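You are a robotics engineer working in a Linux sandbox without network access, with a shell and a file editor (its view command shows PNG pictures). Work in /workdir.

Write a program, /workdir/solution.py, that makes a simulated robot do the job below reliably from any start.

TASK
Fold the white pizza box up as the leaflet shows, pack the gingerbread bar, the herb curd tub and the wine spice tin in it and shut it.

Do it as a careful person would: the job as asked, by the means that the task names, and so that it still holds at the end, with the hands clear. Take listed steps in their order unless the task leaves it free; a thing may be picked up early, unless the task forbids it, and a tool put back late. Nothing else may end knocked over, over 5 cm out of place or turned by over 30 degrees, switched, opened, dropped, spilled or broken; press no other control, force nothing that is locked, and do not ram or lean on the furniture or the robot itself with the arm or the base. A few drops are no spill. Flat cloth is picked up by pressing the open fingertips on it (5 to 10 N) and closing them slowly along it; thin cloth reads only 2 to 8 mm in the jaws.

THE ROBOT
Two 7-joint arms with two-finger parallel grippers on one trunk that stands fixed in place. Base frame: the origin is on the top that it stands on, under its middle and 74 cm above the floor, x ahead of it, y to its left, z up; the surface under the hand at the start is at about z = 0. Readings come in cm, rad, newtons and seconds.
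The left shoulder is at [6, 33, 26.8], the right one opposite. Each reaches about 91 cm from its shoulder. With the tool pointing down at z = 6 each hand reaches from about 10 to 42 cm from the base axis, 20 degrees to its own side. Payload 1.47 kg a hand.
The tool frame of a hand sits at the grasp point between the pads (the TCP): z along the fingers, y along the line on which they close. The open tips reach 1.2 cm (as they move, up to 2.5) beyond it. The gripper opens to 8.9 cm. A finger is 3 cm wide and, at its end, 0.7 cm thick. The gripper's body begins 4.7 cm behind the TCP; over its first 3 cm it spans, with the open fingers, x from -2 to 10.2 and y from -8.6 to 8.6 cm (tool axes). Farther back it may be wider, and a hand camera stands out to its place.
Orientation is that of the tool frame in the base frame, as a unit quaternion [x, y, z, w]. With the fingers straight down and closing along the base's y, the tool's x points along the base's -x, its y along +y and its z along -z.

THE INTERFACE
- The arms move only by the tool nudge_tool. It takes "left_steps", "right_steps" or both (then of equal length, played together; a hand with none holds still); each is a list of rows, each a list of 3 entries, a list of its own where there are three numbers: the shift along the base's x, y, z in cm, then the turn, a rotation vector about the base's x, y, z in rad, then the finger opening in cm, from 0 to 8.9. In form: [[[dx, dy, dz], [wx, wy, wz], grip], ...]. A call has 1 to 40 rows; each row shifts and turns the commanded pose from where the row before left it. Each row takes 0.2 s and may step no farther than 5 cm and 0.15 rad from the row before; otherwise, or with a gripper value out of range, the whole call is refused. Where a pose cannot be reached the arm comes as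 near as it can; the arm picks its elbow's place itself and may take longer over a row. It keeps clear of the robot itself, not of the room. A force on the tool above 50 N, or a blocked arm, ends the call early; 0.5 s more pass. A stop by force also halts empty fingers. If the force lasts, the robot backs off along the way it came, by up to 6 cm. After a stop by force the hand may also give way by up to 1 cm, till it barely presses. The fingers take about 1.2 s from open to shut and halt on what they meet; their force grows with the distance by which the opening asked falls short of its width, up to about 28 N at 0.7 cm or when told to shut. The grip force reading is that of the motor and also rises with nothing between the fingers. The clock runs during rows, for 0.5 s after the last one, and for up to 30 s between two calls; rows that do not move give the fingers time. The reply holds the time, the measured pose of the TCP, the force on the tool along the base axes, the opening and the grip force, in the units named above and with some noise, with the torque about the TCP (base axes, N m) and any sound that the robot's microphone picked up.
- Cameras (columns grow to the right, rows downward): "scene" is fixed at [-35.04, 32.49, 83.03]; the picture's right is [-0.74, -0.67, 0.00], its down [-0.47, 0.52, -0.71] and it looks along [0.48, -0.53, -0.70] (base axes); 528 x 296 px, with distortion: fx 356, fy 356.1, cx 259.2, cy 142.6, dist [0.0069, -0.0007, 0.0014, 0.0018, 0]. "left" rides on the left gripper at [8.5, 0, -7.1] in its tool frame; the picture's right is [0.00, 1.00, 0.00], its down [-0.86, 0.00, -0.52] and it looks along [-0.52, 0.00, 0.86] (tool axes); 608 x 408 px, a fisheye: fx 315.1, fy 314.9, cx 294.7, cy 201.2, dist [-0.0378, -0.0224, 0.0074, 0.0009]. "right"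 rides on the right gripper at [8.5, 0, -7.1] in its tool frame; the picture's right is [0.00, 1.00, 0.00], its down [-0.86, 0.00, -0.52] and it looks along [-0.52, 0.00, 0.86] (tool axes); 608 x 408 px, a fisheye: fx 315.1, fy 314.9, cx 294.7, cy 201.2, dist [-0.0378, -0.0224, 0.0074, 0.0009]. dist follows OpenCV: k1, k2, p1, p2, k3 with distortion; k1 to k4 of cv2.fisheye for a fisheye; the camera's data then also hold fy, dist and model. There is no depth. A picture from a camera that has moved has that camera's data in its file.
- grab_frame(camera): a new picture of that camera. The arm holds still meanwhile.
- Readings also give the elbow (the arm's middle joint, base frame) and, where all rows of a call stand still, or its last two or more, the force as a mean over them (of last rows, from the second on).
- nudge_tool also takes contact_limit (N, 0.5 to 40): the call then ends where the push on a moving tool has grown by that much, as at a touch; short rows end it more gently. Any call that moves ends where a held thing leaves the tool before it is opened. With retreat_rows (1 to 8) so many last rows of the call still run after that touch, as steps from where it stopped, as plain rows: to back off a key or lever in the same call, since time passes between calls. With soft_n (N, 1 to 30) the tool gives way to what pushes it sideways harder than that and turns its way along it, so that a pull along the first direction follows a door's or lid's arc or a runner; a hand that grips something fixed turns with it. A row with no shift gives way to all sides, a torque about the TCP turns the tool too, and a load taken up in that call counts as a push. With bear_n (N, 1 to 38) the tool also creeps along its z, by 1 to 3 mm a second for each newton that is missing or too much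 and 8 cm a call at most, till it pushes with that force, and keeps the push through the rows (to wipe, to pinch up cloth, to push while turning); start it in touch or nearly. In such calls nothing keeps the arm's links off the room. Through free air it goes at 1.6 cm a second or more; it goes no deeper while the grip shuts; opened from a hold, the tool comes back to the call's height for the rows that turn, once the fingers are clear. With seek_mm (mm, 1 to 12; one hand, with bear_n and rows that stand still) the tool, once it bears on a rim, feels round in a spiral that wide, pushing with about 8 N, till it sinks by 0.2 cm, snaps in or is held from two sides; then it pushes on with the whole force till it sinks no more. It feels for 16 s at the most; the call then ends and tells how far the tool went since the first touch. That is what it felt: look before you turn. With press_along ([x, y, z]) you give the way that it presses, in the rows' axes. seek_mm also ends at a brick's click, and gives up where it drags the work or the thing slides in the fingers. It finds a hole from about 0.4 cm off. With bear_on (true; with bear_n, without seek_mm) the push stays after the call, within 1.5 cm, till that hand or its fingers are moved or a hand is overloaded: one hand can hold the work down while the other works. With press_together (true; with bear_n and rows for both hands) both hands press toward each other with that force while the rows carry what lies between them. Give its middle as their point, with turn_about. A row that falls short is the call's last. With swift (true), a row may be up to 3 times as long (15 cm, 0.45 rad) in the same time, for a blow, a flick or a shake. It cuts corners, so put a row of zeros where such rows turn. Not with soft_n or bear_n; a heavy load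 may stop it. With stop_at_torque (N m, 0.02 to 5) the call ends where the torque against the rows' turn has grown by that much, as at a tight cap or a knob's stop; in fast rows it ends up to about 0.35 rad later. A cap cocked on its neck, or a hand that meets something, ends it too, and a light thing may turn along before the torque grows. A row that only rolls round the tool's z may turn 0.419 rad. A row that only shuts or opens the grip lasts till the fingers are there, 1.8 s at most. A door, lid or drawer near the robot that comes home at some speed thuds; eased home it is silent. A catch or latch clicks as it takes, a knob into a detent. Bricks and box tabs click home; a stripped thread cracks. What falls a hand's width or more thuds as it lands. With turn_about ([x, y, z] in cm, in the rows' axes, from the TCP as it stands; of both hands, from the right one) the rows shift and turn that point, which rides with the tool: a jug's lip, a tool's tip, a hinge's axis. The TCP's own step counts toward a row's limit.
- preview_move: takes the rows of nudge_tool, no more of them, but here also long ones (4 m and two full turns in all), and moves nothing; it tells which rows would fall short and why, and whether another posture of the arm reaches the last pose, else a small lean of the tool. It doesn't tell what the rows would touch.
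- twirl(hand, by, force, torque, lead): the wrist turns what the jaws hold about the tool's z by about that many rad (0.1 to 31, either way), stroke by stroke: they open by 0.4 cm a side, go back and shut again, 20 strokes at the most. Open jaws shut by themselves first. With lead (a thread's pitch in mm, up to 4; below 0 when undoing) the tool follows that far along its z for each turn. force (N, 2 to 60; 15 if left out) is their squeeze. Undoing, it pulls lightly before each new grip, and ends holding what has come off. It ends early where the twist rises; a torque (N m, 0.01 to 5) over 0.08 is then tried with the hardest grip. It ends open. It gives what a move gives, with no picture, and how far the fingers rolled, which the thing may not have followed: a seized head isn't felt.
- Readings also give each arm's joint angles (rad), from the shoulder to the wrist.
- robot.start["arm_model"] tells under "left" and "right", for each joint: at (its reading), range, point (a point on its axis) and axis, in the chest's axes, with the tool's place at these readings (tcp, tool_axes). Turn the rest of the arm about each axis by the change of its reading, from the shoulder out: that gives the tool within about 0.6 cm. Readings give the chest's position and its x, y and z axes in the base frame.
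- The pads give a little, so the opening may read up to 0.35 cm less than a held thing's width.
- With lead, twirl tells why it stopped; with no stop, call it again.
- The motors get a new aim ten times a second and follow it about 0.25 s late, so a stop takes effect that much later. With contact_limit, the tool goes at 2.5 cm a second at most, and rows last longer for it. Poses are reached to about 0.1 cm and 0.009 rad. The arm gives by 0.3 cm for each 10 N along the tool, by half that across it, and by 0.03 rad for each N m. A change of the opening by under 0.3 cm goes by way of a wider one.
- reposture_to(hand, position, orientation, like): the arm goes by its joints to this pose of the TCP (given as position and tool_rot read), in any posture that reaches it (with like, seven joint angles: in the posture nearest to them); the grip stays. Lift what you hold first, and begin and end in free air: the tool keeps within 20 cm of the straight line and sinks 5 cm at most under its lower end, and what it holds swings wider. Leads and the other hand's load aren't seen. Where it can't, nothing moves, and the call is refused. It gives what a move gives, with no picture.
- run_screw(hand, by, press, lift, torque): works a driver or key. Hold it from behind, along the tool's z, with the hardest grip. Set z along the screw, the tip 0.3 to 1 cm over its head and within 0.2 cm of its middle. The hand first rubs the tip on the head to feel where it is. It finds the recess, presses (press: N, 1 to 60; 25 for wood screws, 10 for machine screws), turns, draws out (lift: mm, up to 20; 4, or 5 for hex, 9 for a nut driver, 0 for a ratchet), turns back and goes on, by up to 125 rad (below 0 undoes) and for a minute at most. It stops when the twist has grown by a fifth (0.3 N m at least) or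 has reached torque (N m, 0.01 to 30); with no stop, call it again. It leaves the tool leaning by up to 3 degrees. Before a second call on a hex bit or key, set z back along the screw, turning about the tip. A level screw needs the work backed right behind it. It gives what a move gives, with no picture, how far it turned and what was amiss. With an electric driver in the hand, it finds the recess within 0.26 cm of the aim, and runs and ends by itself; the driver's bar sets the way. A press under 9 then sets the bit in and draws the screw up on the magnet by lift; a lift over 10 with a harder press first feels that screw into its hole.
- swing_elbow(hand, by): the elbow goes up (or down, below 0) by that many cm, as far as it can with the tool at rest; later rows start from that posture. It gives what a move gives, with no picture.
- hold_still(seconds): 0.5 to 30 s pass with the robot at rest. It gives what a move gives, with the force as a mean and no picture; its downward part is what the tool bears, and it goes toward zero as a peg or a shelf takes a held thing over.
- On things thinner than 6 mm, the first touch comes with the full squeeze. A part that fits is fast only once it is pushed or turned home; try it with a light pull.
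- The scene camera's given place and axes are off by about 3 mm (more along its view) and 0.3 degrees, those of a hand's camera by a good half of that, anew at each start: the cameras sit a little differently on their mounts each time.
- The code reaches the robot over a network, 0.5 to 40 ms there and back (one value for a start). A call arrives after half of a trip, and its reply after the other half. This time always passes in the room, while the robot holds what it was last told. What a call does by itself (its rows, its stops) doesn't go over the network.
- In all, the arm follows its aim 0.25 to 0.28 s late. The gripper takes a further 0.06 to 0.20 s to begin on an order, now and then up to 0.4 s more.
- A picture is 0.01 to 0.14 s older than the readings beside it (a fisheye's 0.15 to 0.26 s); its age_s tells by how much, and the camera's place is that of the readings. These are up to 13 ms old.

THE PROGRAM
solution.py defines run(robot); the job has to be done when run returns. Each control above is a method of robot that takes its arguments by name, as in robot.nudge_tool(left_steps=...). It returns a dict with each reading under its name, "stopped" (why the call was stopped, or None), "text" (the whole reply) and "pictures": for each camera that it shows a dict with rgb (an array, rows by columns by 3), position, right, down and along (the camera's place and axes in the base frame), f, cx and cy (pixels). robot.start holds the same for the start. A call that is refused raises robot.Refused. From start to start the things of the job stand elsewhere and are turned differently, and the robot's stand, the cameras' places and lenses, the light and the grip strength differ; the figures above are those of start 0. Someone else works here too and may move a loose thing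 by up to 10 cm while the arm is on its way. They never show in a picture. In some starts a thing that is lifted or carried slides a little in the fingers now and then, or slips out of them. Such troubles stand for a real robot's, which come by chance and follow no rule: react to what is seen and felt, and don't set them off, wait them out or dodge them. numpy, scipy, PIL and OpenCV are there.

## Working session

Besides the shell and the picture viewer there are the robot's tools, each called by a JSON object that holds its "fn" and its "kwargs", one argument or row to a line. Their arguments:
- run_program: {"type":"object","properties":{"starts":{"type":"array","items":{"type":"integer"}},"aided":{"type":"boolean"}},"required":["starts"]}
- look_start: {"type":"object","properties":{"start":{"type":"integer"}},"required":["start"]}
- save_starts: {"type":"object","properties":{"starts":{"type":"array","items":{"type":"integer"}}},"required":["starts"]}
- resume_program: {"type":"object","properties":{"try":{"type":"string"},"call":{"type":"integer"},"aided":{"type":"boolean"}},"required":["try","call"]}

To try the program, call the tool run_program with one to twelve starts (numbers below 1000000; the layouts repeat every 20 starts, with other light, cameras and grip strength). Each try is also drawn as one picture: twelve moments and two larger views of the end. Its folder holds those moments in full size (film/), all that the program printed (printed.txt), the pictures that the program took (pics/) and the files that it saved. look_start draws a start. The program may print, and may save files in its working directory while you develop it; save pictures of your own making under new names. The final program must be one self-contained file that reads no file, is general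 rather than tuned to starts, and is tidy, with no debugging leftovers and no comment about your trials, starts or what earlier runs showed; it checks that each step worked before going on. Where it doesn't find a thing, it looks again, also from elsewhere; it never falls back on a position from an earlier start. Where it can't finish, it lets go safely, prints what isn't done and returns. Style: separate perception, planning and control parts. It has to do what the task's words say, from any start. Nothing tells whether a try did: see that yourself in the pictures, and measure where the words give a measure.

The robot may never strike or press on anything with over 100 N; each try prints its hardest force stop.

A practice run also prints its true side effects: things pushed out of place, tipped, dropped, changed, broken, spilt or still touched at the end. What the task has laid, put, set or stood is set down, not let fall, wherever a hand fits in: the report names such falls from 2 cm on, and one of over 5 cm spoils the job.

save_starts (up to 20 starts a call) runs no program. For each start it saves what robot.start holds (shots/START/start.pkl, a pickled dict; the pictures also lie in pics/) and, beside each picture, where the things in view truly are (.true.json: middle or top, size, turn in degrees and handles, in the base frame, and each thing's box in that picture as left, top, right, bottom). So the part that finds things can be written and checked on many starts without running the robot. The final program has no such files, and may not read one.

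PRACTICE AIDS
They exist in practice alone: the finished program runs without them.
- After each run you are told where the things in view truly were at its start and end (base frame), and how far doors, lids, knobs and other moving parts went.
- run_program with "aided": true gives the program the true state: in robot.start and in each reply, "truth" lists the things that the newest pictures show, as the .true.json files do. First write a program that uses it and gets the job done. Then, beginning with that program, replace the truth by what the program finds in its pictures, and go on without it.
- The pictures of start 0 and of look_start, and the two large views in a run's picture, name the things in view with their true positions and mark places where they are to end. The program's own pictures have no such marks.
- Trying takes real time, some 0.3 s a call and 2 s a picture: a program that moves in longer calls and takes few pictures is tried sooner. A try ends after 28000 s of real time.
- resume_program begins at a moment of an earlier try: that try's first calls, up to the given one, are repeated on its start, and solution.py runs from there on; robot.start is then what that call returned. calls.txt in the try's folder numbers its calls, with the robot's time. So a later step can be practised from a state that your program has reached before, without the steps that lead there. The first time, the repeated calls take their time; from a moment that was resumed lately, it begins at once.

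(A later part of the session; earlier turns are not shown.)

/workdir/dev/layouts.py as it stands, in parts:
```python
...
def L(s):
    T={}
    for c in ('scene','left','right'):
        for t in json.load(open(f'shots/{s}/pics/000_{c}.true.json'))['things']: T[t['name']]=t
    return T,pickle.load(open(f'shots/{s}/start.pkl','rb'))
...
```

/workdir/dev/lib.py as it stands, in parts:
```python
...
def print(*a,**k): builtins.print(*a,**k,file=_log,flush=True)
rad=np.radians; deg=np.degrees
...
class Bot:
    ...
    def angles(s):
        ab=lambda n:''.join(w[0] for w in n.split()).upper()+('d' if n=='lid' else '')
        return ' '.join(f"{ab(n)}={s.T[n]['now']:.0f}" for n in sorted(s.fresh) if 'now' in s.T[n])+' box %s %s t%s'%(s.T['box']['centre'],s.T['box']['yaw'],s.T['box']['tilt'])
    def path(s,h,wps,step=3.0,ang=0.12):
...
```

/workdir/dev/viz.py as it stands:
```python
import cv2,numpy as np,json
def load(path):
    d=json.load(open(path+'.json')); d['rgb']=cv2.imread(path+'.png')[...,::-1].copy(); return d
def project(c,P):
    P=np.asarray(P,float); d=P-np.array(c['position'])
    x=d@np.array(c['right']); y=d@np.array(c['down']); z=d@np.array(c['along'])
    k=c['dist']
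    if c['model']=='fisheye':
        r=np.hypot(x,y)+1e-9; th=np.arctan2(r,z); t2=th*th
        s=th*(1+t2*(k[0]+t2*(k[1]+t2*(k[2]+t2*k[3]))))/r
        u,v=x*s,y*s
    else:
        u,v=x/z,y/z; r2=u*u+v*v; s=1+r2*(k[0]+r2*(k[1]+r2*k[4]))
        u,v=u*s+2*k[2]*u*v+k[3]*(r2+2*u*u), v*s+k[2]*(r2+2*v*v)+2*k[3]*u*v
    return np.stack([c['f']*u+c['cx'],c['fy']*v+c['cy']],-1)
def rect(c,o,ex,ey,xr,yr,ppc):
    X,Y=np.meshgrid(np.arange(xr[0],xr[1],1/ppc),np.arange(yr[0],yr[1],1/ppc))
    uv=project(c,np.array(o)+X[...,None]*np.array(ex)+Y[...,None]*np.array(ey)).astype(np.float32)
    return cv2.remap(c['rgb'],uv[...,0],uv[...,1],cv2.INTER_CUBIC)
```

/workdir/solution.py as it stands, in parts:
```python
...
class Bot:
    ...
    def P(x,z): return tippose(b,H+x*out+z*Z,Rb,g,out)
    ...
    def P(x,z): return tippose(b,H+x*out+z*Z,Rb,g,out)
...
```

```bash
mkdir -p /workdir/src; cd /workdir; cat > src/00_geometry.py <<'E'
"""Fold a pizza box from its flat blank, pack three goods in it and shut it.

The parts of this file: geometry, models, perception, motions, planning, control and the job.
Lengths are in cm, forces in N and angles in degrees, but for joint angles, which are in rad.
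Poses are 4 x 4 matrices. The box frame lies under the middle of the base panel, with Y toward
the lid and Z up.
"""
import itertools
from collections import namedtuple

import cv2
import numpy as np
from scipy.spatial.transform import Rotation

# ======================================================================================
# Geometry
# ======================================================================================

X, Y, Z = np.eye(3)
SIGNS = (-1, 1)
HANDS = ("left", "right")


class Trouble(Exception):
    """A step did not go as it should."""


def other(hand):
    return "right" if hand == "left" else "left"


def vec(*numbers):
    return np.array(numbers, float)


def length(v):
    return np.linalg.norm(v, axis=-1)


def unit(v):
    return v / np.maximum(length(v), 1e-9)[..., None]


def sin(angle):
    return np.sin(np.radians(angle))


def cos(angle):
    return np.cos(np.radians(angle))


def wrap(angle):
    return (angle + 180) % 360 - 180


def heading(angle):
    """The level direction at this angle from X."""
    return vec(cos(angle), sin(angle), 0)


def spin(axis, angle):
    """Rotation matrices about a unit axis, for one angle or an array of them."""
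    cross = np.array([[0, -axis[2], axis[1]], [axis[2], 0, -axis[0]], [-axis[1], axis[0], 0]])
    angle = np.asarray(angle, float)[..., None, None]
    return np.eye(3) + sin(angle) * cross + (1 - cos(angle)) * (cross @ cross)


def pose(rotation, position):
    matrix = np.zeros(np.shape(rotation)[:-2] + (4, 4))
    matrix[..., :3, :3], matrix[..., :3, 3], matrix[..., 3, 3] = rotation, position, 1
    return matrix


def shift(offset):
    return pose(np.eye(3), offset)


def turn_about(point, axis, angle):
    rotation = spin(axis, angle)
    return pose(rotation, point - rotation @ point)


def on_table(place):
    """Poses for places given as x, y and yaw."""
    place = np.asarray(place, float)
    return pose(spin(Z, place[..., 2]), place * (1, 1, 0))


def apply(frame, points):
    """Carries points (n x 3) by one pose or by an array of poses."""
    return points @ np.swapaxes(frame[..., :3, :3], -1, -2) + frame[..., None, :3, 3]


def difference(start, end):
    """The shift and the rotation vector (rad) that lead from one pose to another."""
    turn = Rotation.from_matrix(end[:3, :3] @ start[:3, :3].T).as_rotvec()
    return end[:3, 3] - start[:3, 3], turn


def between(start, end, count):
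    """So many evenly spaced poses that follow the first one and end at the second."""
    offset, turn = difference(start, end)
    share = np.arange(1, count + 1)[:, None] / count
    return pose(Rotation.from_rotvec(share * turn).as_matrix() @ start[:3, :3],
                start[:3, 3] + share * offset)


def stages(start, end, count):
    """So many evenly spaced tuples of numbers that follow the first and end at the second."""
    return list(np.linspace(start, end, count + 1)[1:])


def pointing(fingers, camera):
    """The tool's rotation with its fingers along one direction and its camera toward another."""
    z = unit(fingers)
    x = unit(camera - z * (camera @ z))
    return np.column_stack([x, np.cross(z, x), z])


def down(camera, lean=0 * Z):
    """The tool pointing down, its body leaning along the vector lean by as many degrees."""
    return spin(unit(np.cross(Z, lean)), length(lean)) @ pointing(-Z, camera)
E
cat > src/10_robot_model.py <<'E'


# ======================================================================================
# Models: the robot
# ======================================================================================

class Way(namedtuple("Way", "pose grip")):
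    """A pose of the tool with a finger opening."""

    def carried(self, frame):
        return Way(frame @ self.pose, self.grip)

    def shifted(self, offset):
        return self.carried(shift(offset))

    def backed(self, distance):
        return self.shifted(-distance * self.pose[:3, 2])

    def at_height(self, height):
        return self.shifted((height - self.pose[2, 3]) * Z)

    def opened(self, grip):
        return Way(self.pose, grip)


PAD_HALF_WIDTH = 1.5
FINGER_THICKNESS = 0.7


def finger_length(grip):
    """How far the fingertips reach beyond the TCP at this opening."""
    return float(np.interp(grip, (0, 2, 4, 6, 7.5, 8.9), (2.44, 2.52, 2.43, 2.1, 1.72, 1.23)))


def tip_at(point, rotation, grip=0.0, across=0.0, along=0.0):
    """The way that puts a point of the fingertips, given in tool x and y, on a point."""
    return Way(pose(rotation, point - rotation @ (across, along, finger_length(grip))), grip)


def hand_balls(grip):
    """Centres (tool frame) and radii of balls that fill the hand; the first six are fingers."""
    gap, tip = grip / 2, finger_length(grip)
    paired = [(-0.9, gap + 0.35, tip - 0.55, 0.6), (0.9, gap + 0.35, tip - 0.55, 0.6),
              (0, gap + 0.3, -0.4, 1.5), (0, 2.0 + 0.8 * gap, -2.6, 1.3),
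              (0, 4.1 + 0.74 * gap, -4.3, 1.3), (0.5, 2.2, -7.8, 3.2), (0.5, 2.0, -12.5, 3.5)]
    single = [(0, 0, -18, 4.2), (0, 0, -23.5, 4.4), (0, -4.3, -17, 1.4), (-4.2, 0, -10, 2.3),
              (8.9, 0, -8.3, 2.4), (5.5, 0, -10.5, 1.8)]
    balls = np.array([(x, s * y, z, r) for x, y, z, r in paired for s in SIGNS] + single)
    return balls[:, :3], balls[:, 3]


class Arm:
    """The kinematics of one arm, for arrays of poses or of joint angles."""

    UPPER = vec(5.25, 0, 29.3)
    FOREARM = vec(-7.75, 0, 34.25)
    WRIST_OFFSET = 7.6
    TOOL_LENGTH = 24.68
    TOOL_AT_ZERO = np.diag([-1.0, -1.0, 1.0])
    RADII = vec(7.0, 6.5, 7.0, 6.0, 6.0, 6.0, 5.0)

    def __init__(self, model, chest):
        self.shoulder = chest + model["point"][0]
        self.limits = np.array(model["range"])
        self.sense = np.sign(model["axis"][0][2])

    def solve(self, tool):
        """Joint angles with the elbow above the shoulder's line, and whether they reach."""
        z = tool[..., :3, 2]
        flange = tool[..., :3, 3] - self.TOOL_LENGTH * z - self.shoulder
        upper, fore = length(self.UPPER), length(self.FOREARM)
        upper_skew = np.arctan2(self.UPPER[0], self.UPPER[2])
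        fore_skew = np.arctan2(-self.FOREARM[0], self.FOREARM[2])
        wrist = flange - self.WRIST_OFFSET * unit(flange * (1, 1, 0))
        for _ in range(6):
            reach = np.hypot(wrist[..., 0], wrist[..., 1])
            cosine = (length(wrist) ** 2 - upper ** 2 - fore ** 2) / (2 * upper * fore)
            bend = np.arccos(np.clip(cosine, -1, 1))
            q2 = (np.arctan2(reach, wrist[..., 2]) - upper_skew
                  - np.arctan2(fore * np.sin(bend), upper + fore * np.cos(bend)))
            q4 = bend + upper_skew + fore_skew
            azimuth = np.arctan2(wrist[..., 1], wrist[..., 0])
            axis = np.stack([np.sin(q2 + q4) * np.cos(azimuth), np.sin(q2 + q4) * np.sin(azimuth),
                             np.cos(q2 + q4)], -1)
            last = wrist
            wrist = flange - self.WRIST_OFFSET * unit(axis - z * (axis * z).sum(-1)[..., None])
        forearm = spin(Z, np.degrees(azimuth)) @ spin(Y, np.degrees(q2 + q4))
        m = np.swapaxes(forearm, -1, -2) @ tool[..., :3, :3] @ self.TOOL_AT_ZERO
        q5 = np.arctan2(m[..., 1, 2], m[..., 0, 2])
        q6 = np.arccos(np.clip(m[..., 2, 2], -1, 1))
        q7 = np.arctan2(m[..., 2, 1], -m[..., 2, 0])
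        s = self.sense
        joints = np.stack([s * azimuth, q2, 0 * q2, q4, s * q5, q6, s * q7], -1)
        return joints, (np.abs(cosine) < 0.97) & (length(wrist - last) < 0.5)

    def links(self, joints):
        """The centres of the balls that fill the arm, and the tool's pose."""
        q = np.degrees(joints)
        roll = self.sense * Z
        upper = spin(roll, q[..., 0]) @ spin(Y, q[..., 1]) @ spin(roll, q[..., 2])
        fore = upper @ spin(Y, q[..., 3])
        hand = fore @ spin(roll, q[..., 4]) @ spin(Y, q[..., 5])
        elbow = self.shoulder + upper @ self.UPPER
        wrist = elbow + fore @ self.FOREARM
        flange = wrist - self.WRIST_OFFSET * hand[..., 0]
        centres = [self.shoulder + upper @ vec(0, 0, 5), self.shoulder + upper @ vec(0, 0, 17),
                   elbow, wrist - 24 * fore[..., 2], wrist - 12 * fore[..., 2], wrist, flange]
        tool = pose(hand @ spin(roll, q[..., 6]) @ self.TOOL_AT_ZERO,
                    flange + self.TOOL_LENGTH * hand[..., 2])
        return np.stack(centres, -2), tool

    def balls(self, joints, grip):
        """Centres and radii of the balls of the hand and then of the arm."""
        centres, tool = self.links(joints)
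        hand, radii = hand_balls(grip)
        return np.concatenate([apply(tool, hand), centres], -2), np.r_[radii, self.RADII]
E
cat > tmp/t1.py <<'E'
import sys,json,glob; sys.path.insert(0,'dev')
exec(open('src/00_geometry.py').read()+open('src/10_robot_model.py').read())
from layouts import L
import viz
np.set_printoptions(precision=2,suppress=True,linewidth=200)
ims=[]
for s in (0,8,11,15):
    T,d=L(s); c=d['pictures']['scene']; im=cv2.resize(c['rgb'][...,::-1],None,fx=1.5,fy=1.5)
    for h in HANDS:
        a=Arm(d['arm_model'][h],np.array(d['chest position'])); q=np.array(d[h+'_joint angles'])
        cs,tool=a.links(q); print(tool[:3,3],d[h+'_position'],Rotation.from_matrix(tool[:3,:3]).as_quat(),cs[2],d[h+'_elbow'])
        t=pose(down(heading(40),X*10+Y*20),vec(25,0,5)); q2,ok=a.solve(t); print('   ',q2,ok,np.abs(a.links(q2)[1]-t).max())
        C,R=a.balls(q,8.9)
        for p,r in zip(C,R):
            uv=viz.project(c,p)*1.5; dist=(p-np.array(c['position']))@np.array(c['along'])
            cv2.circle(im,tuple(int(v) for v in uv),int(1.5*c['f']*r/dist),(255,0,0),1)
    ims.append(im)
cv2.imwrite('tmp/a.png',np.vstack([np.hstack(ims[:2]),np.hstack(ims[2:])]))
E
python3 tmp/t1.py
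```

```text
[45.75 -6.72 21.18] [45.78, -6.74, 21.13] [0. 1. 0. 0.] [17.08 23.98 52.89] [17.11, 23.8, 52.96]
    [0.98 0.03 0.   2.65 0.93 0.43 0.83] True 0.034454374887847194
[ 36.47 -44.2   31.11] [36.48, -44.19, 31.13] [0. 1. 0. 0.] [  0.17 -21.77  53.72] [0.21, -21.84, 53.68]
    [ 1.06  0.29  0.    2.2  -0.02  1.04  0.37] True 7.623771615783426e-06
[38.81 -5.14 29.35] [38.81, -5.15, 29.31] [-0.  1.  0.  0.] [11.1  27.32 55.59] [11.23, 27.25, 55.84]
    [0.98 0.03 0.   2.65 0.93 0.42 0.83] True 0.03493520669506012
[ 42.77 -47.74  27.96] [42.76, -47.73, 27.9] [ 0.  1. -0.  0.] [  6.34 -25.69  55.67] [6.42, -25.62, 55.65]
    [ 1.06  0.3   0.    2.2  -0.02  1.04  0.37] True 7.584544992056408e-06
[46.17 -3.07 27.41] [46.18, -3.09, 27.35] [-0.  1. -0.  0.] [15.19 26.25 54.3 ] [15.41, 26.19, 54.35]
    [0.98 0.03 0.   2.65 0.93 0.42 0.83] True 0.03478857873360397
[ 40.55 -51.62  34.2 ] [40.52, -51.58, 34.16] [ 0.  1. -0.  0.] [  6.54 -25.91  55.7 ] [6.4, -25.75, 55.71]
    [ 1.06  0.29  0.    2.2  -0.02  1.04  0.37] True 7.588928461643718e-06
[46.25 -1.63 32.93] [46.24, -1.64, 32.99] [-0.  1.  0. -0.] [14.48 26.7  54.62] [14.52, 26.66, 54.78]
    [0.98 0.03 0.   2.65 0.93 0.42 0.83] True 0.03461461449215619
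[ 36.44 -54.4   23.2 ] [36.5, -54.34, 23.2] [ 0.  1. -0. -0.] [  4.1  -28.01  56.07] [3.96, -27.82, 56.03]
    [ 1.06  0.3   0.    2.2  -0.02  1.04  0.37] True 7.594819940948128e-06
```

View /workdir/tmp/a.png

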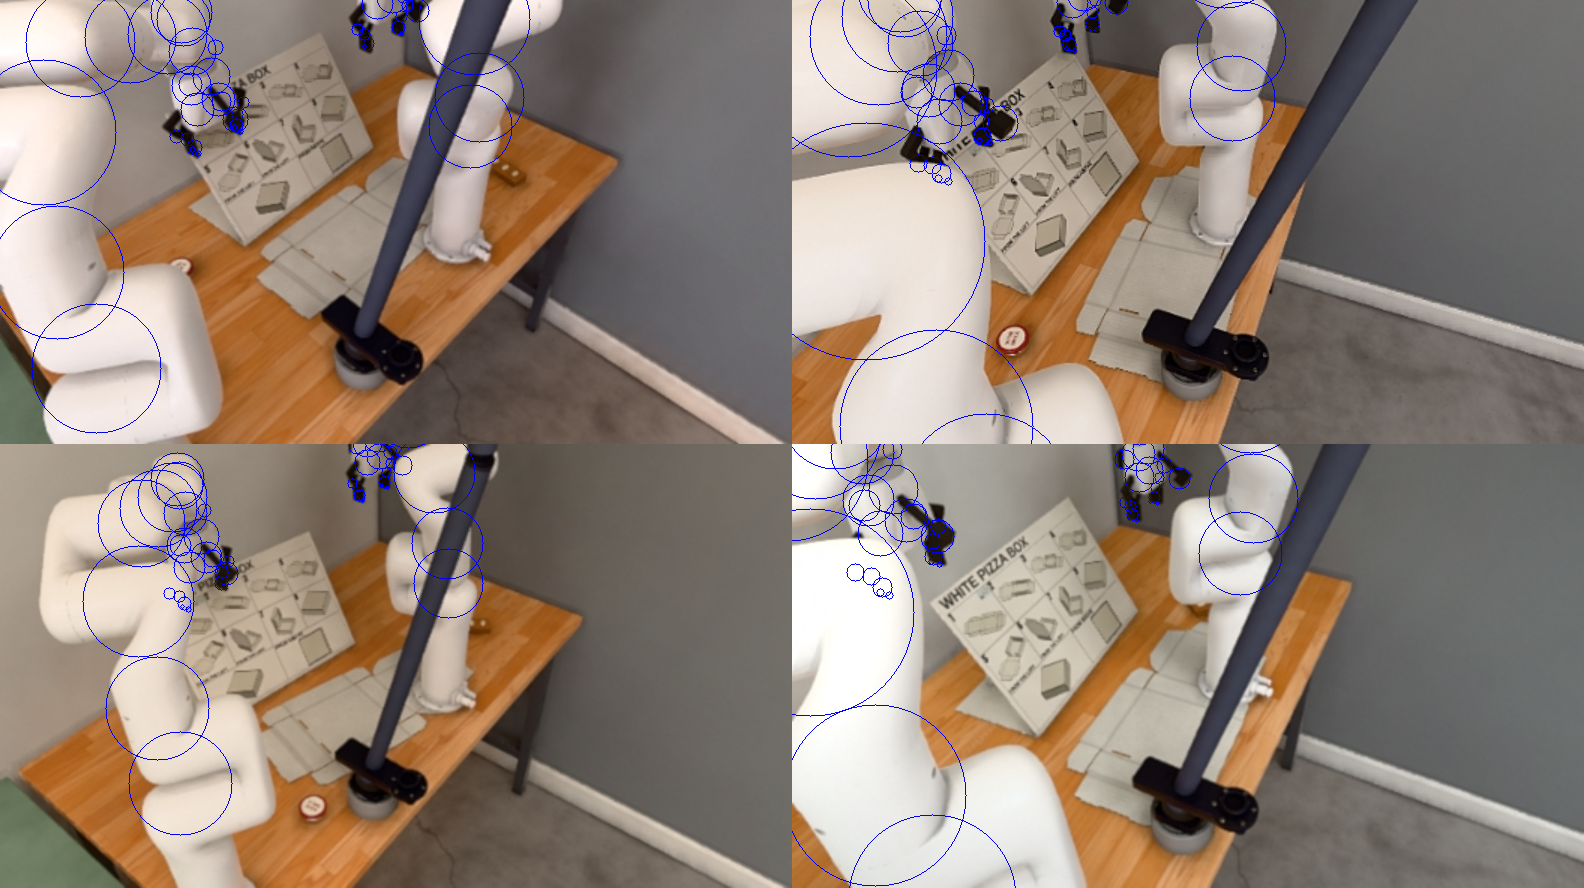

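```bash
cd /workdir; python3 - <<'E'
s=open('src/10_robot_model.py').read()
s=s.replace("RADII = vec(7.0, 6.5, 7.0, 6.0, 6.0, 6.0, 5.0)","RADII = vec(7.0, 6.5, 6.5, 6.0, 6.0, 5.5, 5.5, 5.0, 5.0, 5.0, 5.0)")
a=s.index("        centres = [self.shoulder + upper"); b=s.index("        tool = pose(hand @")
s=s[:a]+'''        side = self.sense
        centres = [self.shoulder + upper @ vec(0, 6 * side, 2), self.shoulder + upper @ vec(0, 0, 17),
                   elbow, elbow + upper @ vec(0, -6 * side, 0), elbow + fore @ vec(-7, -4 * side, 4),
                   wrist - 24 * fore[..., 2], wrist - 14 * fore[..., 2], wrist,
                   wrist + 5.5 * side * hand[..., 1], wrist + 5 * side * hand[..., 1] - 8 * fore[..., 2],
                   flange]
'''+s[b:]
open('src/10_robot_model.py','w').write(s)
E
cat > tmp/t1.py <<'E'
import sys,json,glob,re; sys.path.insert(0,'dev')
exec(open('src/00_geometry.py').read()+open('src/10_robot_model.py').read())
from layouts import L
import viz
ims=[]
def draw(c,d,am):
    im=cv2.resize(c['rgb'][...,::-1],None,fx=1.5,fy=1.5)
    for h in HANDS:
        a=Arm(am[h],vec(0,0,26.8)); q=np.array(d[h+'_joint angles'])
        C,R=a.balls(q,0)
        for i,(p,r) in enumerate(zip(C[-11:],R[-11:])):
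            uv=viz.project(c,p)*1.5; dist=(p-np.array(c['position']))@np.array(c['along'])
            cv2.circle(im,tuple(int(v) for v in uv),int(1.5*c['f']*r/dist),(255,0,0),1); cv2.putText(im,str(i),tuple(int(v) for v in uv),0,.5,(0,0,255))
    ims.append(im)
for s in (7,13):
    T,d=L(s); draw(d['pictures']['scene'],d,d['arm_model'])
blk=open('runs/053_start1/all.txt').read().split('#')[1:]
fs=sorted(glob.glob('runs/053_start1/pics/*_scene.png'))
print(fs)
for n,f in ((1,fs[1]),(6,fs[2])):
    dd={h+'_joint angles':eval(re.search(h+r'_joint angles: (.*)',blk[n] if 'joint' in blk[n] else blk[n-1]).group(1)) for h in HANDS}
    draw(viz.load(f[:-4]),dd,d['arm_model'])
cv2.imwrite('tmp/a.png',np.vstack([np.hstack(ims[:2]),np.hstack(ims[2:])]))
E
python3 tmp/t1.py
```

```text
['runs/053_start1/pics/364_scene.png', 'runs/053_start1/pics/365_scene.png', 'runs/053_start1/pics/370_scene.png', 'runs/053_start1/pics/373_scene.png', 'runs/053_start1/pics/375_scene.png', 'runs/053_start1/pics/377_scene.png', 'runs/053_start1/pics/379_scene.png', 'runs/053_start1/pics/381_scene.png', 'runs/053_start1/pics/385_scene.png', 'runs/053_start1/pics/387_scene.png', 'runs/053_start1/pics/389_scene.png', 'runs/053_start1/pics/391_scene.png', 'runs/053_start1/pics/393_scene.png']Traceback (most recent call last):
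  File "/workdir/tmp/t1.py", line 21, in <module>
    dd={h+'_joint angles':eval(re.search(h+r'_joint angles: (.*)',blk[n] if 'joint' in blk[n] else blk[n-1]).group(1)) for h in HANDS}
                               ^^^^^^^^^^^^^^^^^^^^^^^^^^^^^^^^^^^^^^^^^^^^^^^^^^^^^^^^^^^^^^^^^^^^^^^^^^^^^^^^^^^
AttributeError: 'NoneType' object has no attribute 'group'
```

View /workdir/tmp/a.png

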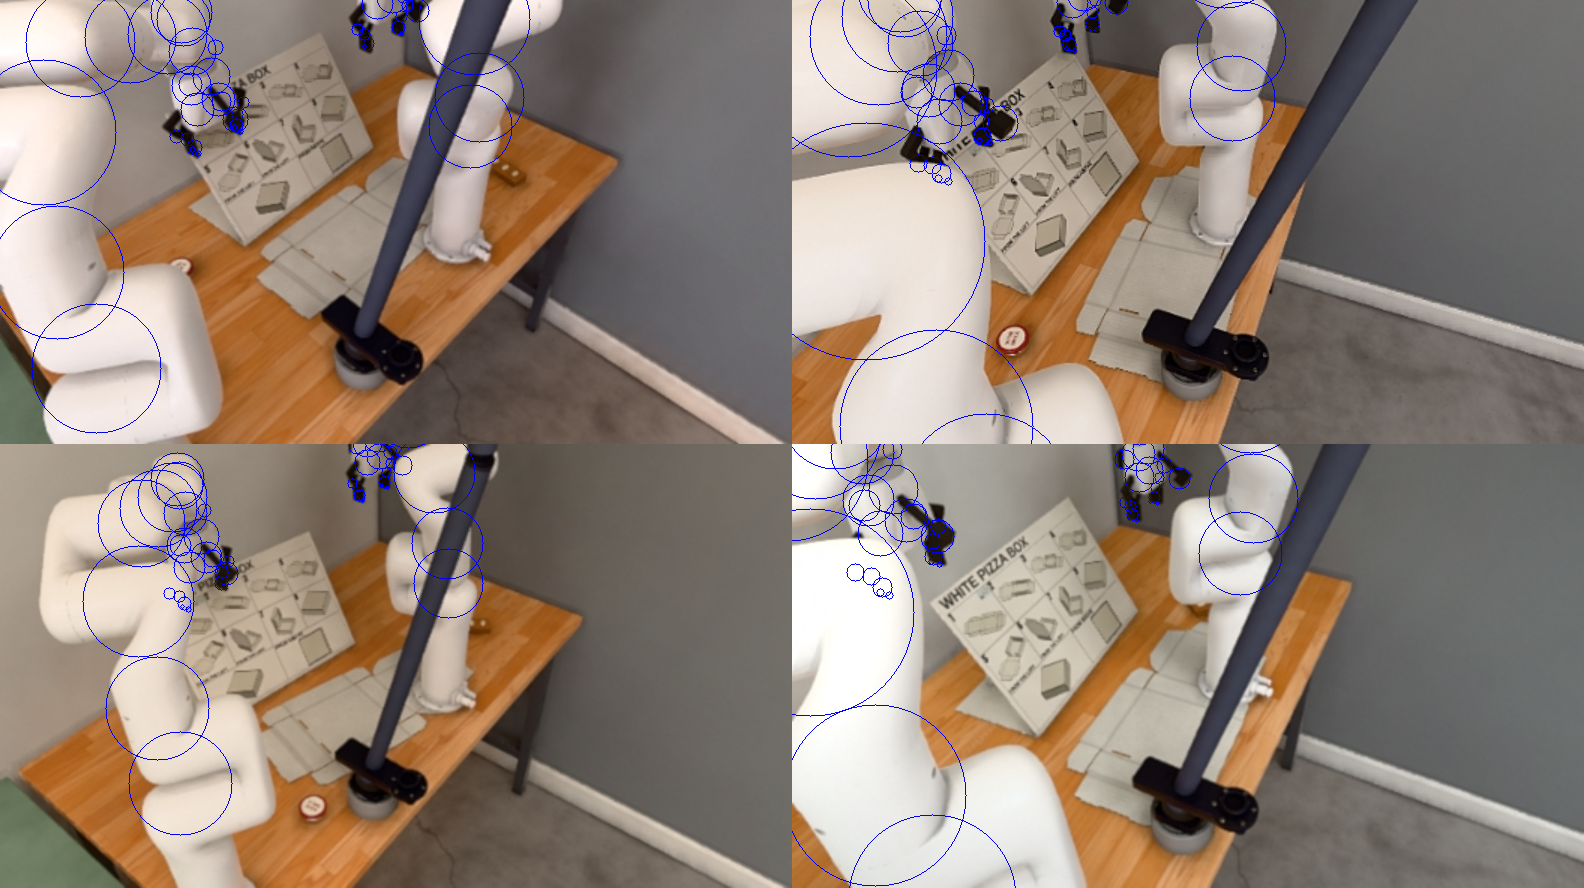

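```bash
cd /workdir; sed -i "s/blk\[n\] if 'joint' in blk\[n\] else blk\[n-1\]/blk[n]/; s/((1,fs\[1\]),(6,fs\[2\]))/((0,fs[1]),(8,fs[3]))/" tmp/t1.py; python3 tmp/t1.py
```

```text
['runs/053_start1/pics/364_scene.png', 'runs/053_start1/pics/365_scene.png', 'runs/053_start1/pics/370_scene.png', 'runs/053_start1/pics/373_scene.png', 'runs/053_start1/pics/375_scene.png', 'runs/053_start1/pics/377_scene.png', 'runs/053_start1/pics/379_scene.png', 'runs/053_start1/pics/381_scene.png', 'runs/053_start1/pics/385_scene.png', 'runs/053_start1/pics/387_scene.png', 'runs/053_start1/pics/389_scene.png', 'runs/053_start1/pics/391_scene.png', 'runs/053_start1/pics/393_scene.png']Traceback (most recent call last):
  File "/workdir/tmp/t1.py", line 21, in <module>
    dd={h+'_joint angles':eval(re.search(h+r'_joint angles: (.*)',blk[n]).group(1)) for h in HANDS}
                               ^^^^^^^^^^^^^^^^^^^^^^^^^^^^^^^^^^^^^^^^^^^^^^^^
AttributeError: 'NoneType' object has no attribute 'group'
```

View /workdir/tmp/a.png

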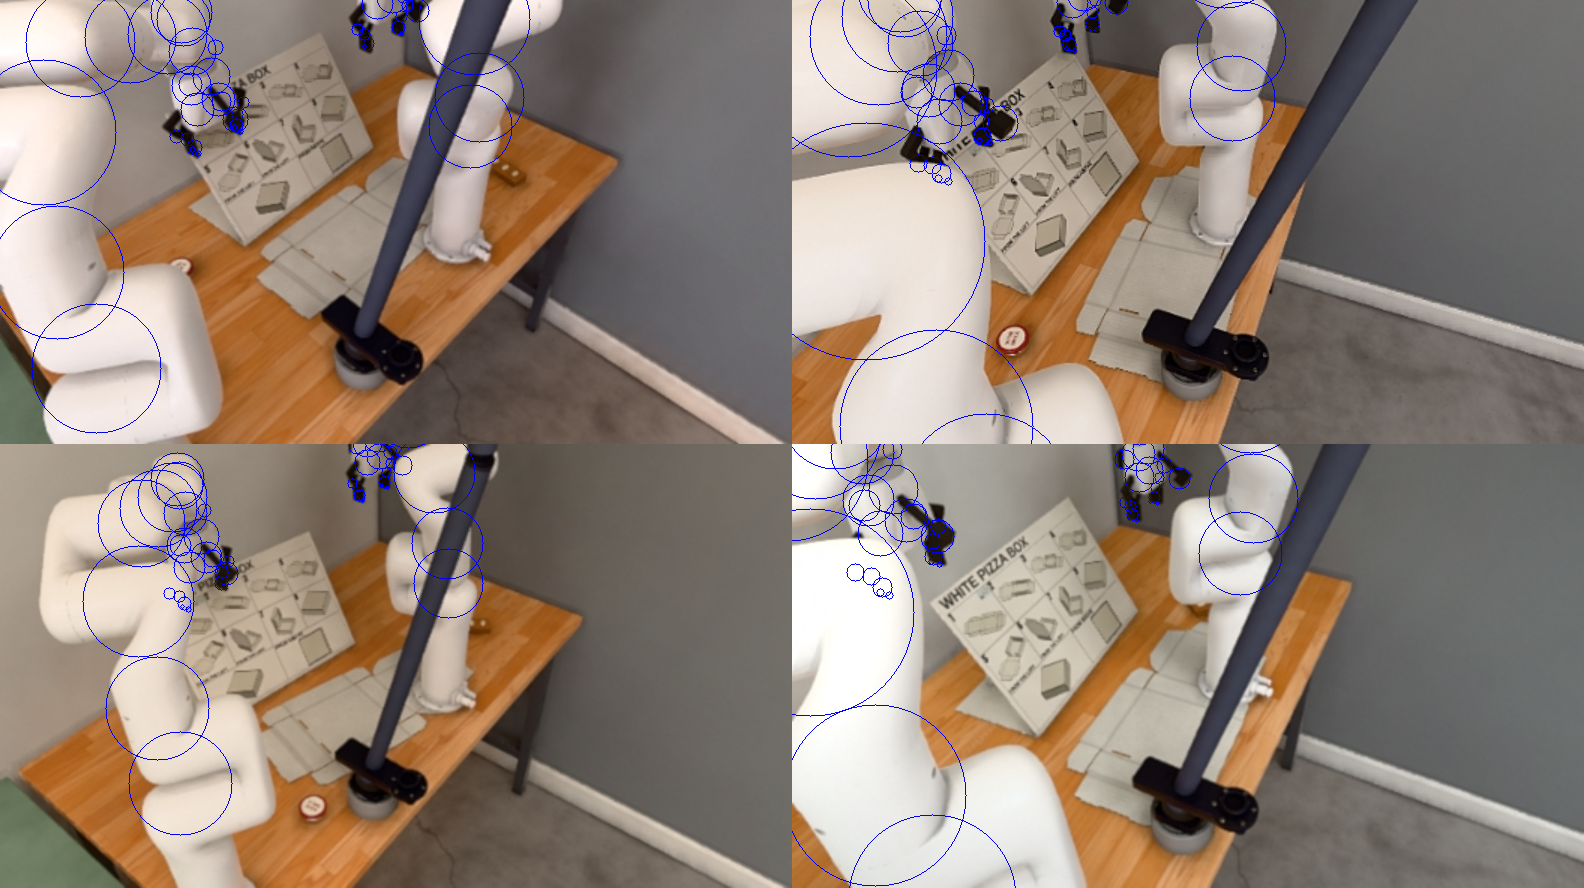

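```bash
cd /workdir; grep -n "joint" runs/053_start1/all.txt | head -4; grep -n "^#" runs/053_start1/all.txt | head -12 | tr '\n' ' '; python3 - <<'E'
s=open('tmp/t1.py').read()
s=s[:s.index("blk=open")]+'''
for f,ql,qr in (('373',[1.52,-1.23,0.06,2.96,-0.16,1.23,0.01],[0.87,0.03,0.08,2.42,0.24,0.83,-0.79]),):
    draw(viz.load('runs/053_start1/pics/%s_scene'%f),{'left_joint angles':ql,'right_joint angles':qr},d['arm_model'])
T,d=L(16); draw(d['pictures']['scene'],d,d['arm_model'])
cv2.imwrite('tmp/a.png',np.vstack([np.hstack(ims[:2]),np.hstack(ims[2:])]))
'''
open('tmp/t1.py','w').write(s)
E
python3 tmp/t1.py && echo OK
```

```text
13:left_joint angles: [0.637, -1.41, 0.086, 2.974, 0.148, 1.522, 2.225]
21:right_joint angles: [0.627, -1.4, 0.073, 2.974, 0.148, 1.517, 2.208]
23:left joints allow a turn about the tool's z of: [4.887, 0.0]
24:right joints allow a turn about the tool's z of: [0.0, -4.887]
1:#0 3:#1 5:#2 27:#3 47:#4 68:#5 91:#6 93:#7 113:#8 134:#9 136:#10 159:#11 OK
```

View /workdir/tmp/a.png

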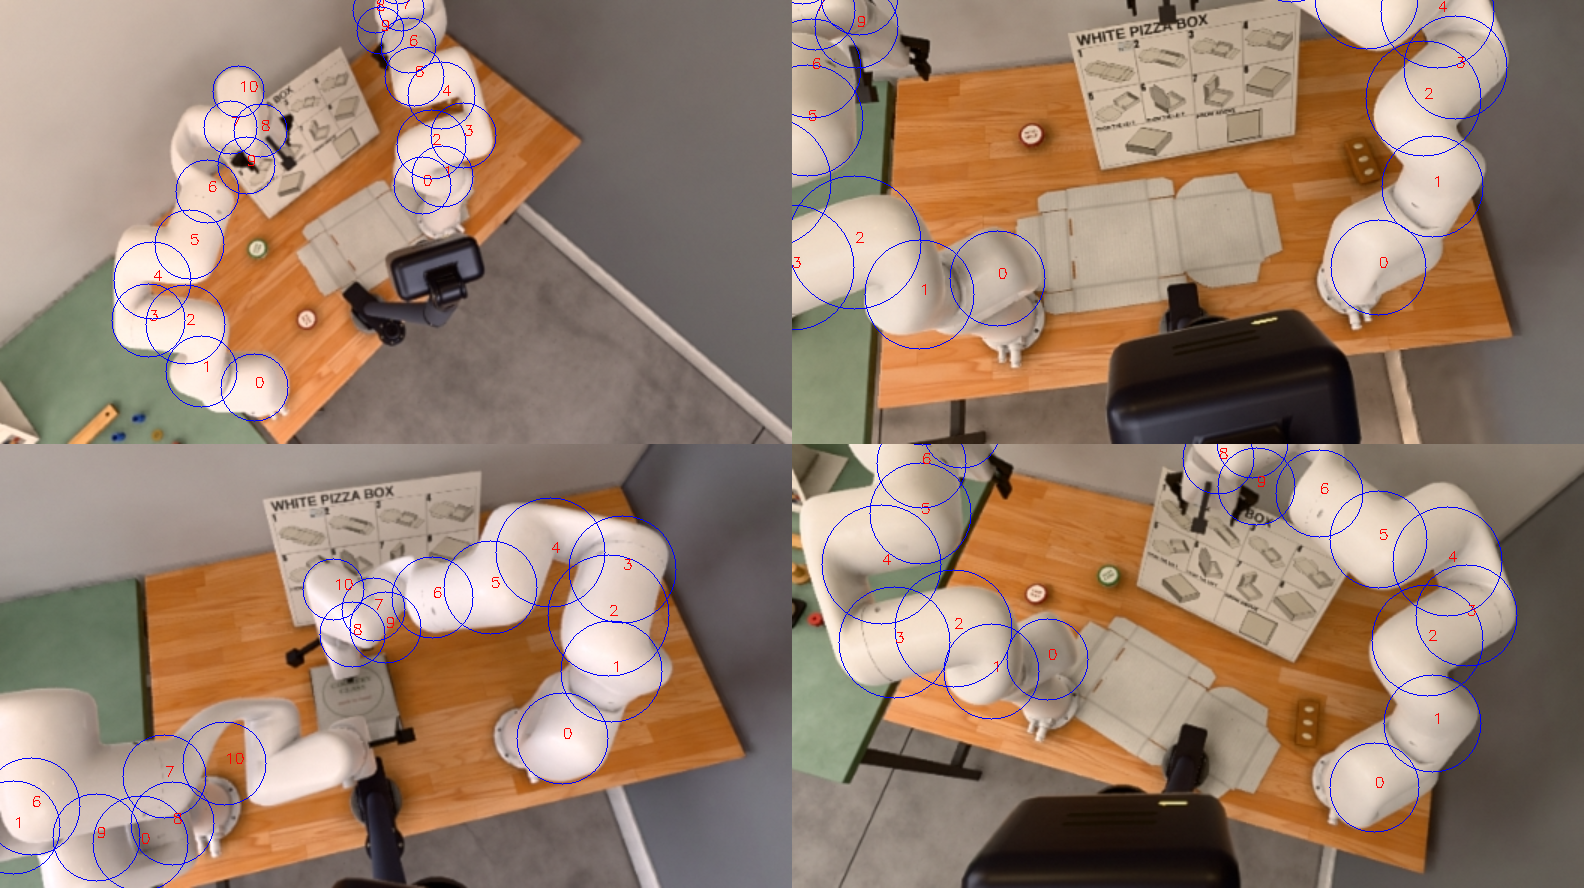

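```bash
cd /workdir; python3 - <<'E'
s=open('src/10_robot_model.py').read()
a=s.index("        side = self.sense\n"); b=s.index("        tool = pose(hand @")
s=s[:a]+'''        bulge = 6 * self.sense * Y
        centres = [self.shoulder + upper @ (bulge + 2 * Z), self.shoulder + upper @ (17 * Z),
                   elbow, elbow - upper @ bulge, elbow + fore @ (vec(-7, 0, 4) - 0.7 * bulge),
                   wrist - fore @ (24 * Z), wrist - fore @ (14 * Z), wrist, wrist - hand @ bulge,
                   wrist - hand @ bulge - fore @ (8 * Z), flange]
'''+s[b:]
s=s.replace("5.5, 5.5, 5.0, 5.0, 5.0, 5.0)","5.5, 5.0, 5.0, 4.0, 4.0, 4.8)")
open('src/10_robot_model.py','w').write(s)
E
cat > src/60_control.py <<'E'


# ======================================================================================
# Control
# ======================================================================================

class Slipped(Trouble):
    """What a hand carried has left its fingers."""


class Hands:
    """Sends paths to the robot and keeps its latest readings and commanded poses."""

    ROWS_PER_CALL = 40

    def __init__(self, robot):
        self.robot = robot
        self.reading = robot.start
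        self.aim = {hand: Way(self.pose(hand), self.width(hand)) for hand in HANDS}
        self.carrying = None
        self.clicks = 0

    def pose(self, hand):
        rotation = Rotation.from_quat(self.reading[hand + "_tool_rot"]).as_matrix()
        return pose(rotation, self.reading[hand + "_position"])

    def joints(self, hand):
        return np.array(self.reading[hand + "_joint angles"])

    def force(self, hand):
        return np.array(self.reading[hand + "_ft_force"])

    def width(self, hand):
        return float(np.clip(self.reading[hand + "_width"], 0, 8.9))

    def picture(self, camera):
        return self.robot.grab_frame(camera=camera)["pictures"][camera]

    def move(self, paths, step=3.0, settle=0, **options):
        """Leads one hand or both through lists of ways, in rows of at most step cm."""
        rows = self._rows(paths, step, settle)
        for _ in range(4):
            rows = self._play(rows, options)
            if not rows:
                return
        raise Trouble("a move was stopped again and again")

    def touch(self, hand, way, force):
        """Goes toward a way until the hand meets something, and tells whether it did."""
        self._send(self._rows({hand: [way]}, 0.25, 0)[:self.ROWS_PER_CALL], contact_limit=force)
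        return bool(self.reading["stopped"])

    def reposture(self, hand, joints, goal):
        """Takes a hand to a pose by its joints, and tells whether the robot could."""
        try:
            self.reading = self.robot.reposture_to(
                hand=hand, position=goal[:3, 3].tolist(), like=joints.tolist(),
                orientation=Rotation.from_matrix(goal[:3, :3]).as_quat().tolist())
        except self.robot.Refused:
            return False
        self._resync(HANDS if self.reading["stopped"] else [hand])
        if self.reading["stopped"]:
            raise Trouble(self.reading["stopped"])
        return True

    def _rows(self, paths, step, settle):
        """Cuts paths into rows, each a way for each hand, with the hands in step."""
        now, rows = {hand: self.aim[hand] for hand in paths}, []
        for index in range(max(map(len, paths.values()))):
            goal = {hand: path[min(index, len(path) - 1)] for hand, path in paths.items()}
            gaps = [difference(now[hand].pose, goal[hand].pose) for hand in paths]
            count = int(max(max(length(d) / step, length(turn) / 0.12) for d, turn in gaps)) + 1
            poses = {hand: between(now[hand].pose, goal[hand].pose, count) for hand in paths}
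            rows += [{hand: Way(poses[hand][k], goal[hand].grip) for hand in paths}
                     for k in range(count)]
            now = goal
        return rows + [now] * settle

    def _play(self, rows, options):
        """Plays rows, and returns those that are left after a harmless stop."""
        for first in range(0, len(rows), self.ROWS_PER_CALL):
            aims = dict(self.aim)
            self._send(rows[first:first + self.ROWS_PER_CALL], **options)
            stop = self.reading["stopped"]
            if not stop:
                continue
            if "held thing left" not in stop:
                raise Trouble(stop)
            if self.carrying and f"{self.carrying} hand" in stop:
                raise Slipped("the load slipped out of the fingers")
            done = re.search(r"row (\d+)", self.reading["text"])
            rest = [{**aims, **row} for row in rows[first + (int(done[1]) - 1 if done else 0):]]
            return self._rows({hand: [way] for hand, way in rest[0].items()}, 0.5, 0) + rest[1:]
        return []

    def _send(self, rows, **options):
        steps = {}
        for hand in rows[0]:
            ways = [self.aim[hand]] + [row[hand] for row in rows]
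            steps[hand + "_steps"] = [
                [part.tolist() for part in difference(a.pose, b.pose)] + [float(b.grip)]
                for a, b in zip(ways, ways[1:])]
        self.reading = self.robot.nudge_tool(**steps, **options)
        self.aim.update(rows[-1])
        self.clicks += self.reading["text"].count("click")
        short = "out of reach" in self.reading["text"]
        if self.reading["stopped"]:
            self._resync(HANDS)
        elif short or "bear_n" in options:
            self._resync(rows[0])
        if short:
            raise Trouble("an arm could not reach its pose")

    def _resync(self, hands):
        for hand in hands:
            self.aim[hand] = Way(self.pose(hand), self.aim[hand].grip)
E
sed -i 's/^import itertools$/import itertools\nimport re/' src/00_geometry.py
cat > tmp/survey.py <<'E'
def view_pose(eye, target, top):
    along = unit(target - eye)
    up = unit(top - along * (top @ along))
    z = cos(22) * along + sin(22) * up
    R = pointing(z, up)
    return pose(R, eye - R @ (8.5, 0, -7.1))
def run(robot):
    H = Hands(robot)
    arms = {h: Arm(robot.start['arm_model'][h], np.array(robot.start['chest position'])) for h in HANDS}
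    H.move({h: [H.aim[h].at_height(35).opened(0)] for h in HANDS})
    order = sorted(HANDS, key=lambda h: abs(H.pose(h)[1, 3]))
    S = {'left': 1, 'right': -1}
    for eye, target in ((vec(26, 25, 45), vec(24, 4, 0)), (vec(30, 46, 45), vec(24, 44, 0)), (vec(26, 25, 45), vec(24, 4, 0))):
        for h in order:
            m = vec(1, S[h], 1)
            T = view_pose(eye * m, target * m, X); q, ok = arms[h].solve(T)
            print(h, ok, q.round(2), H.reposture(h, q, T), H.joints(h).round(2))
        for h in HANDS: H.picture(h)
    H.picture('scene')
E
cat src/00* src/10* src/60* tmp/survey.py > solution.py; cat > tmp/t2.py <<'E'
import sys; sys.path.insert(0,'dev')
exec(open('solution.py').read())
from layouts import L
T,d=L(0)
for h,s in (('left',1),('right',-1)):
  a=Arm(d['arm_model'][h],vec(0,0,26.8))
  for eye, target in ((vec(26, 25, 45), vec(24, 4, 0)), (vec(30, 46, 45), vec(24, 44, 0))):
    m=vec(1,s,1); P=view_pose(eye*m,target*m,X); q,ok=a.solve(P); print(P[:3,3].round(1),q.round(2),ok,a.links(q)[0][[2,3,4,7]].round(0).tolist())
E
python3 tmp/t2.py
```

```text
[20.4 21.  36.3] [-0.58 -1.15 -0.    2.62  0.54  1.59 -0.47] False [[-15.0, 20.0, 44.0], [-18.0, 25.0, 44.0], [-14.0, 25.0, 51.0], [13.0, 38.0, 55.0]]
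[23.5 45.6 36. ] [-0.88 -1.03 -0.    2.46  0.22  1.59 -0.85] True [[-8.0, 16.0, 46.0], [-13.0, 20.0, 46.0], [-10.0, 21.0, 54.0], [13.0, 41.0, 59.0]]
[ 20.4 -21.   36.3] [-0.58 -1.15 -0.    2.62  0.54  1.59 -0.47] False [[-15.0, -20.0, 44.0], [-18.0, -25.0, 44.0], [-14.0, -25.0, 51.0], [13.0, -38.0, 55.0]]
[ 23.5 -45.6  36. ] [-0.88 -1.03 -0.    2.46  0.22  1.59 -0.85] True [[-8.0, -16.0, 46.0], [-13.0, -20.0, 46.0], [-10.0, -21.0, 54.0], [13.0, -41.0, 59.0]]
```

```bash
cd /workdir; sed -i 's/cos(22) \* along + sin(22) \* up/cos(18) * along + sin(18) * up/; s/target \* m, X)/target * m, -Y * m)/; s/(vec(26, 25, 45), vec(24, 4, 0))/(vec(24, 25, 45), vec(24, 3, 0))/g; s/(vec(30, 46, 45), vec(24, 44, 0))/(vec(28, 42, 45), vec(26, 46, 0))/' tmp/survey.py tmp/t2.py; sed -i 's/target\*m,X)/target*m,-Y*m)/' tmp/t2.py; cat src/00* src/10* src/60* tmp/survey.py > solution.py; python3 tmp/t2.py
```

```text
[24.  26.2 34. ] [-0.6  -0.95 -0.    2.57  0.66  1.94 -2.06] True [[-11.0, 21.0, 48.0], [-15.0, 26.0, 48.0], [-10.0, 27.0, 55.0], [17.0, 41.0, 54.0]]
[27.6 48.7 36.2] [-0.76 -0.55 -0.    2.14  0.14  1.74 -2.31] True [[-2.0, 26.0, 55.0], [-6.0, 30.0, 55.0], [-2.0, 31.0, 61.0], [23.0, 49.0, 62.0]]
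[ 24.  -26.2  34. ] [-0.6  -0.95 -0.    2.57  0.66  1.94 -2.06] True [[-11.0, -21.0, 48.0], [-15.0, -26.0, 48.0], [-10.0, -27.0, 55.0], [17.0, -41.0, 54.0]]
[ 27.6 -48.7  36.2] [-0.76 -0.55 -0.    2.14  0.14  1.74 -2.31] True [[-2.0, -26.0, 55.0], [-6.0, -30.0, 55.0], [-2.0, -31.0, 61.0], [23.0, -49.0, 62.0]]
```

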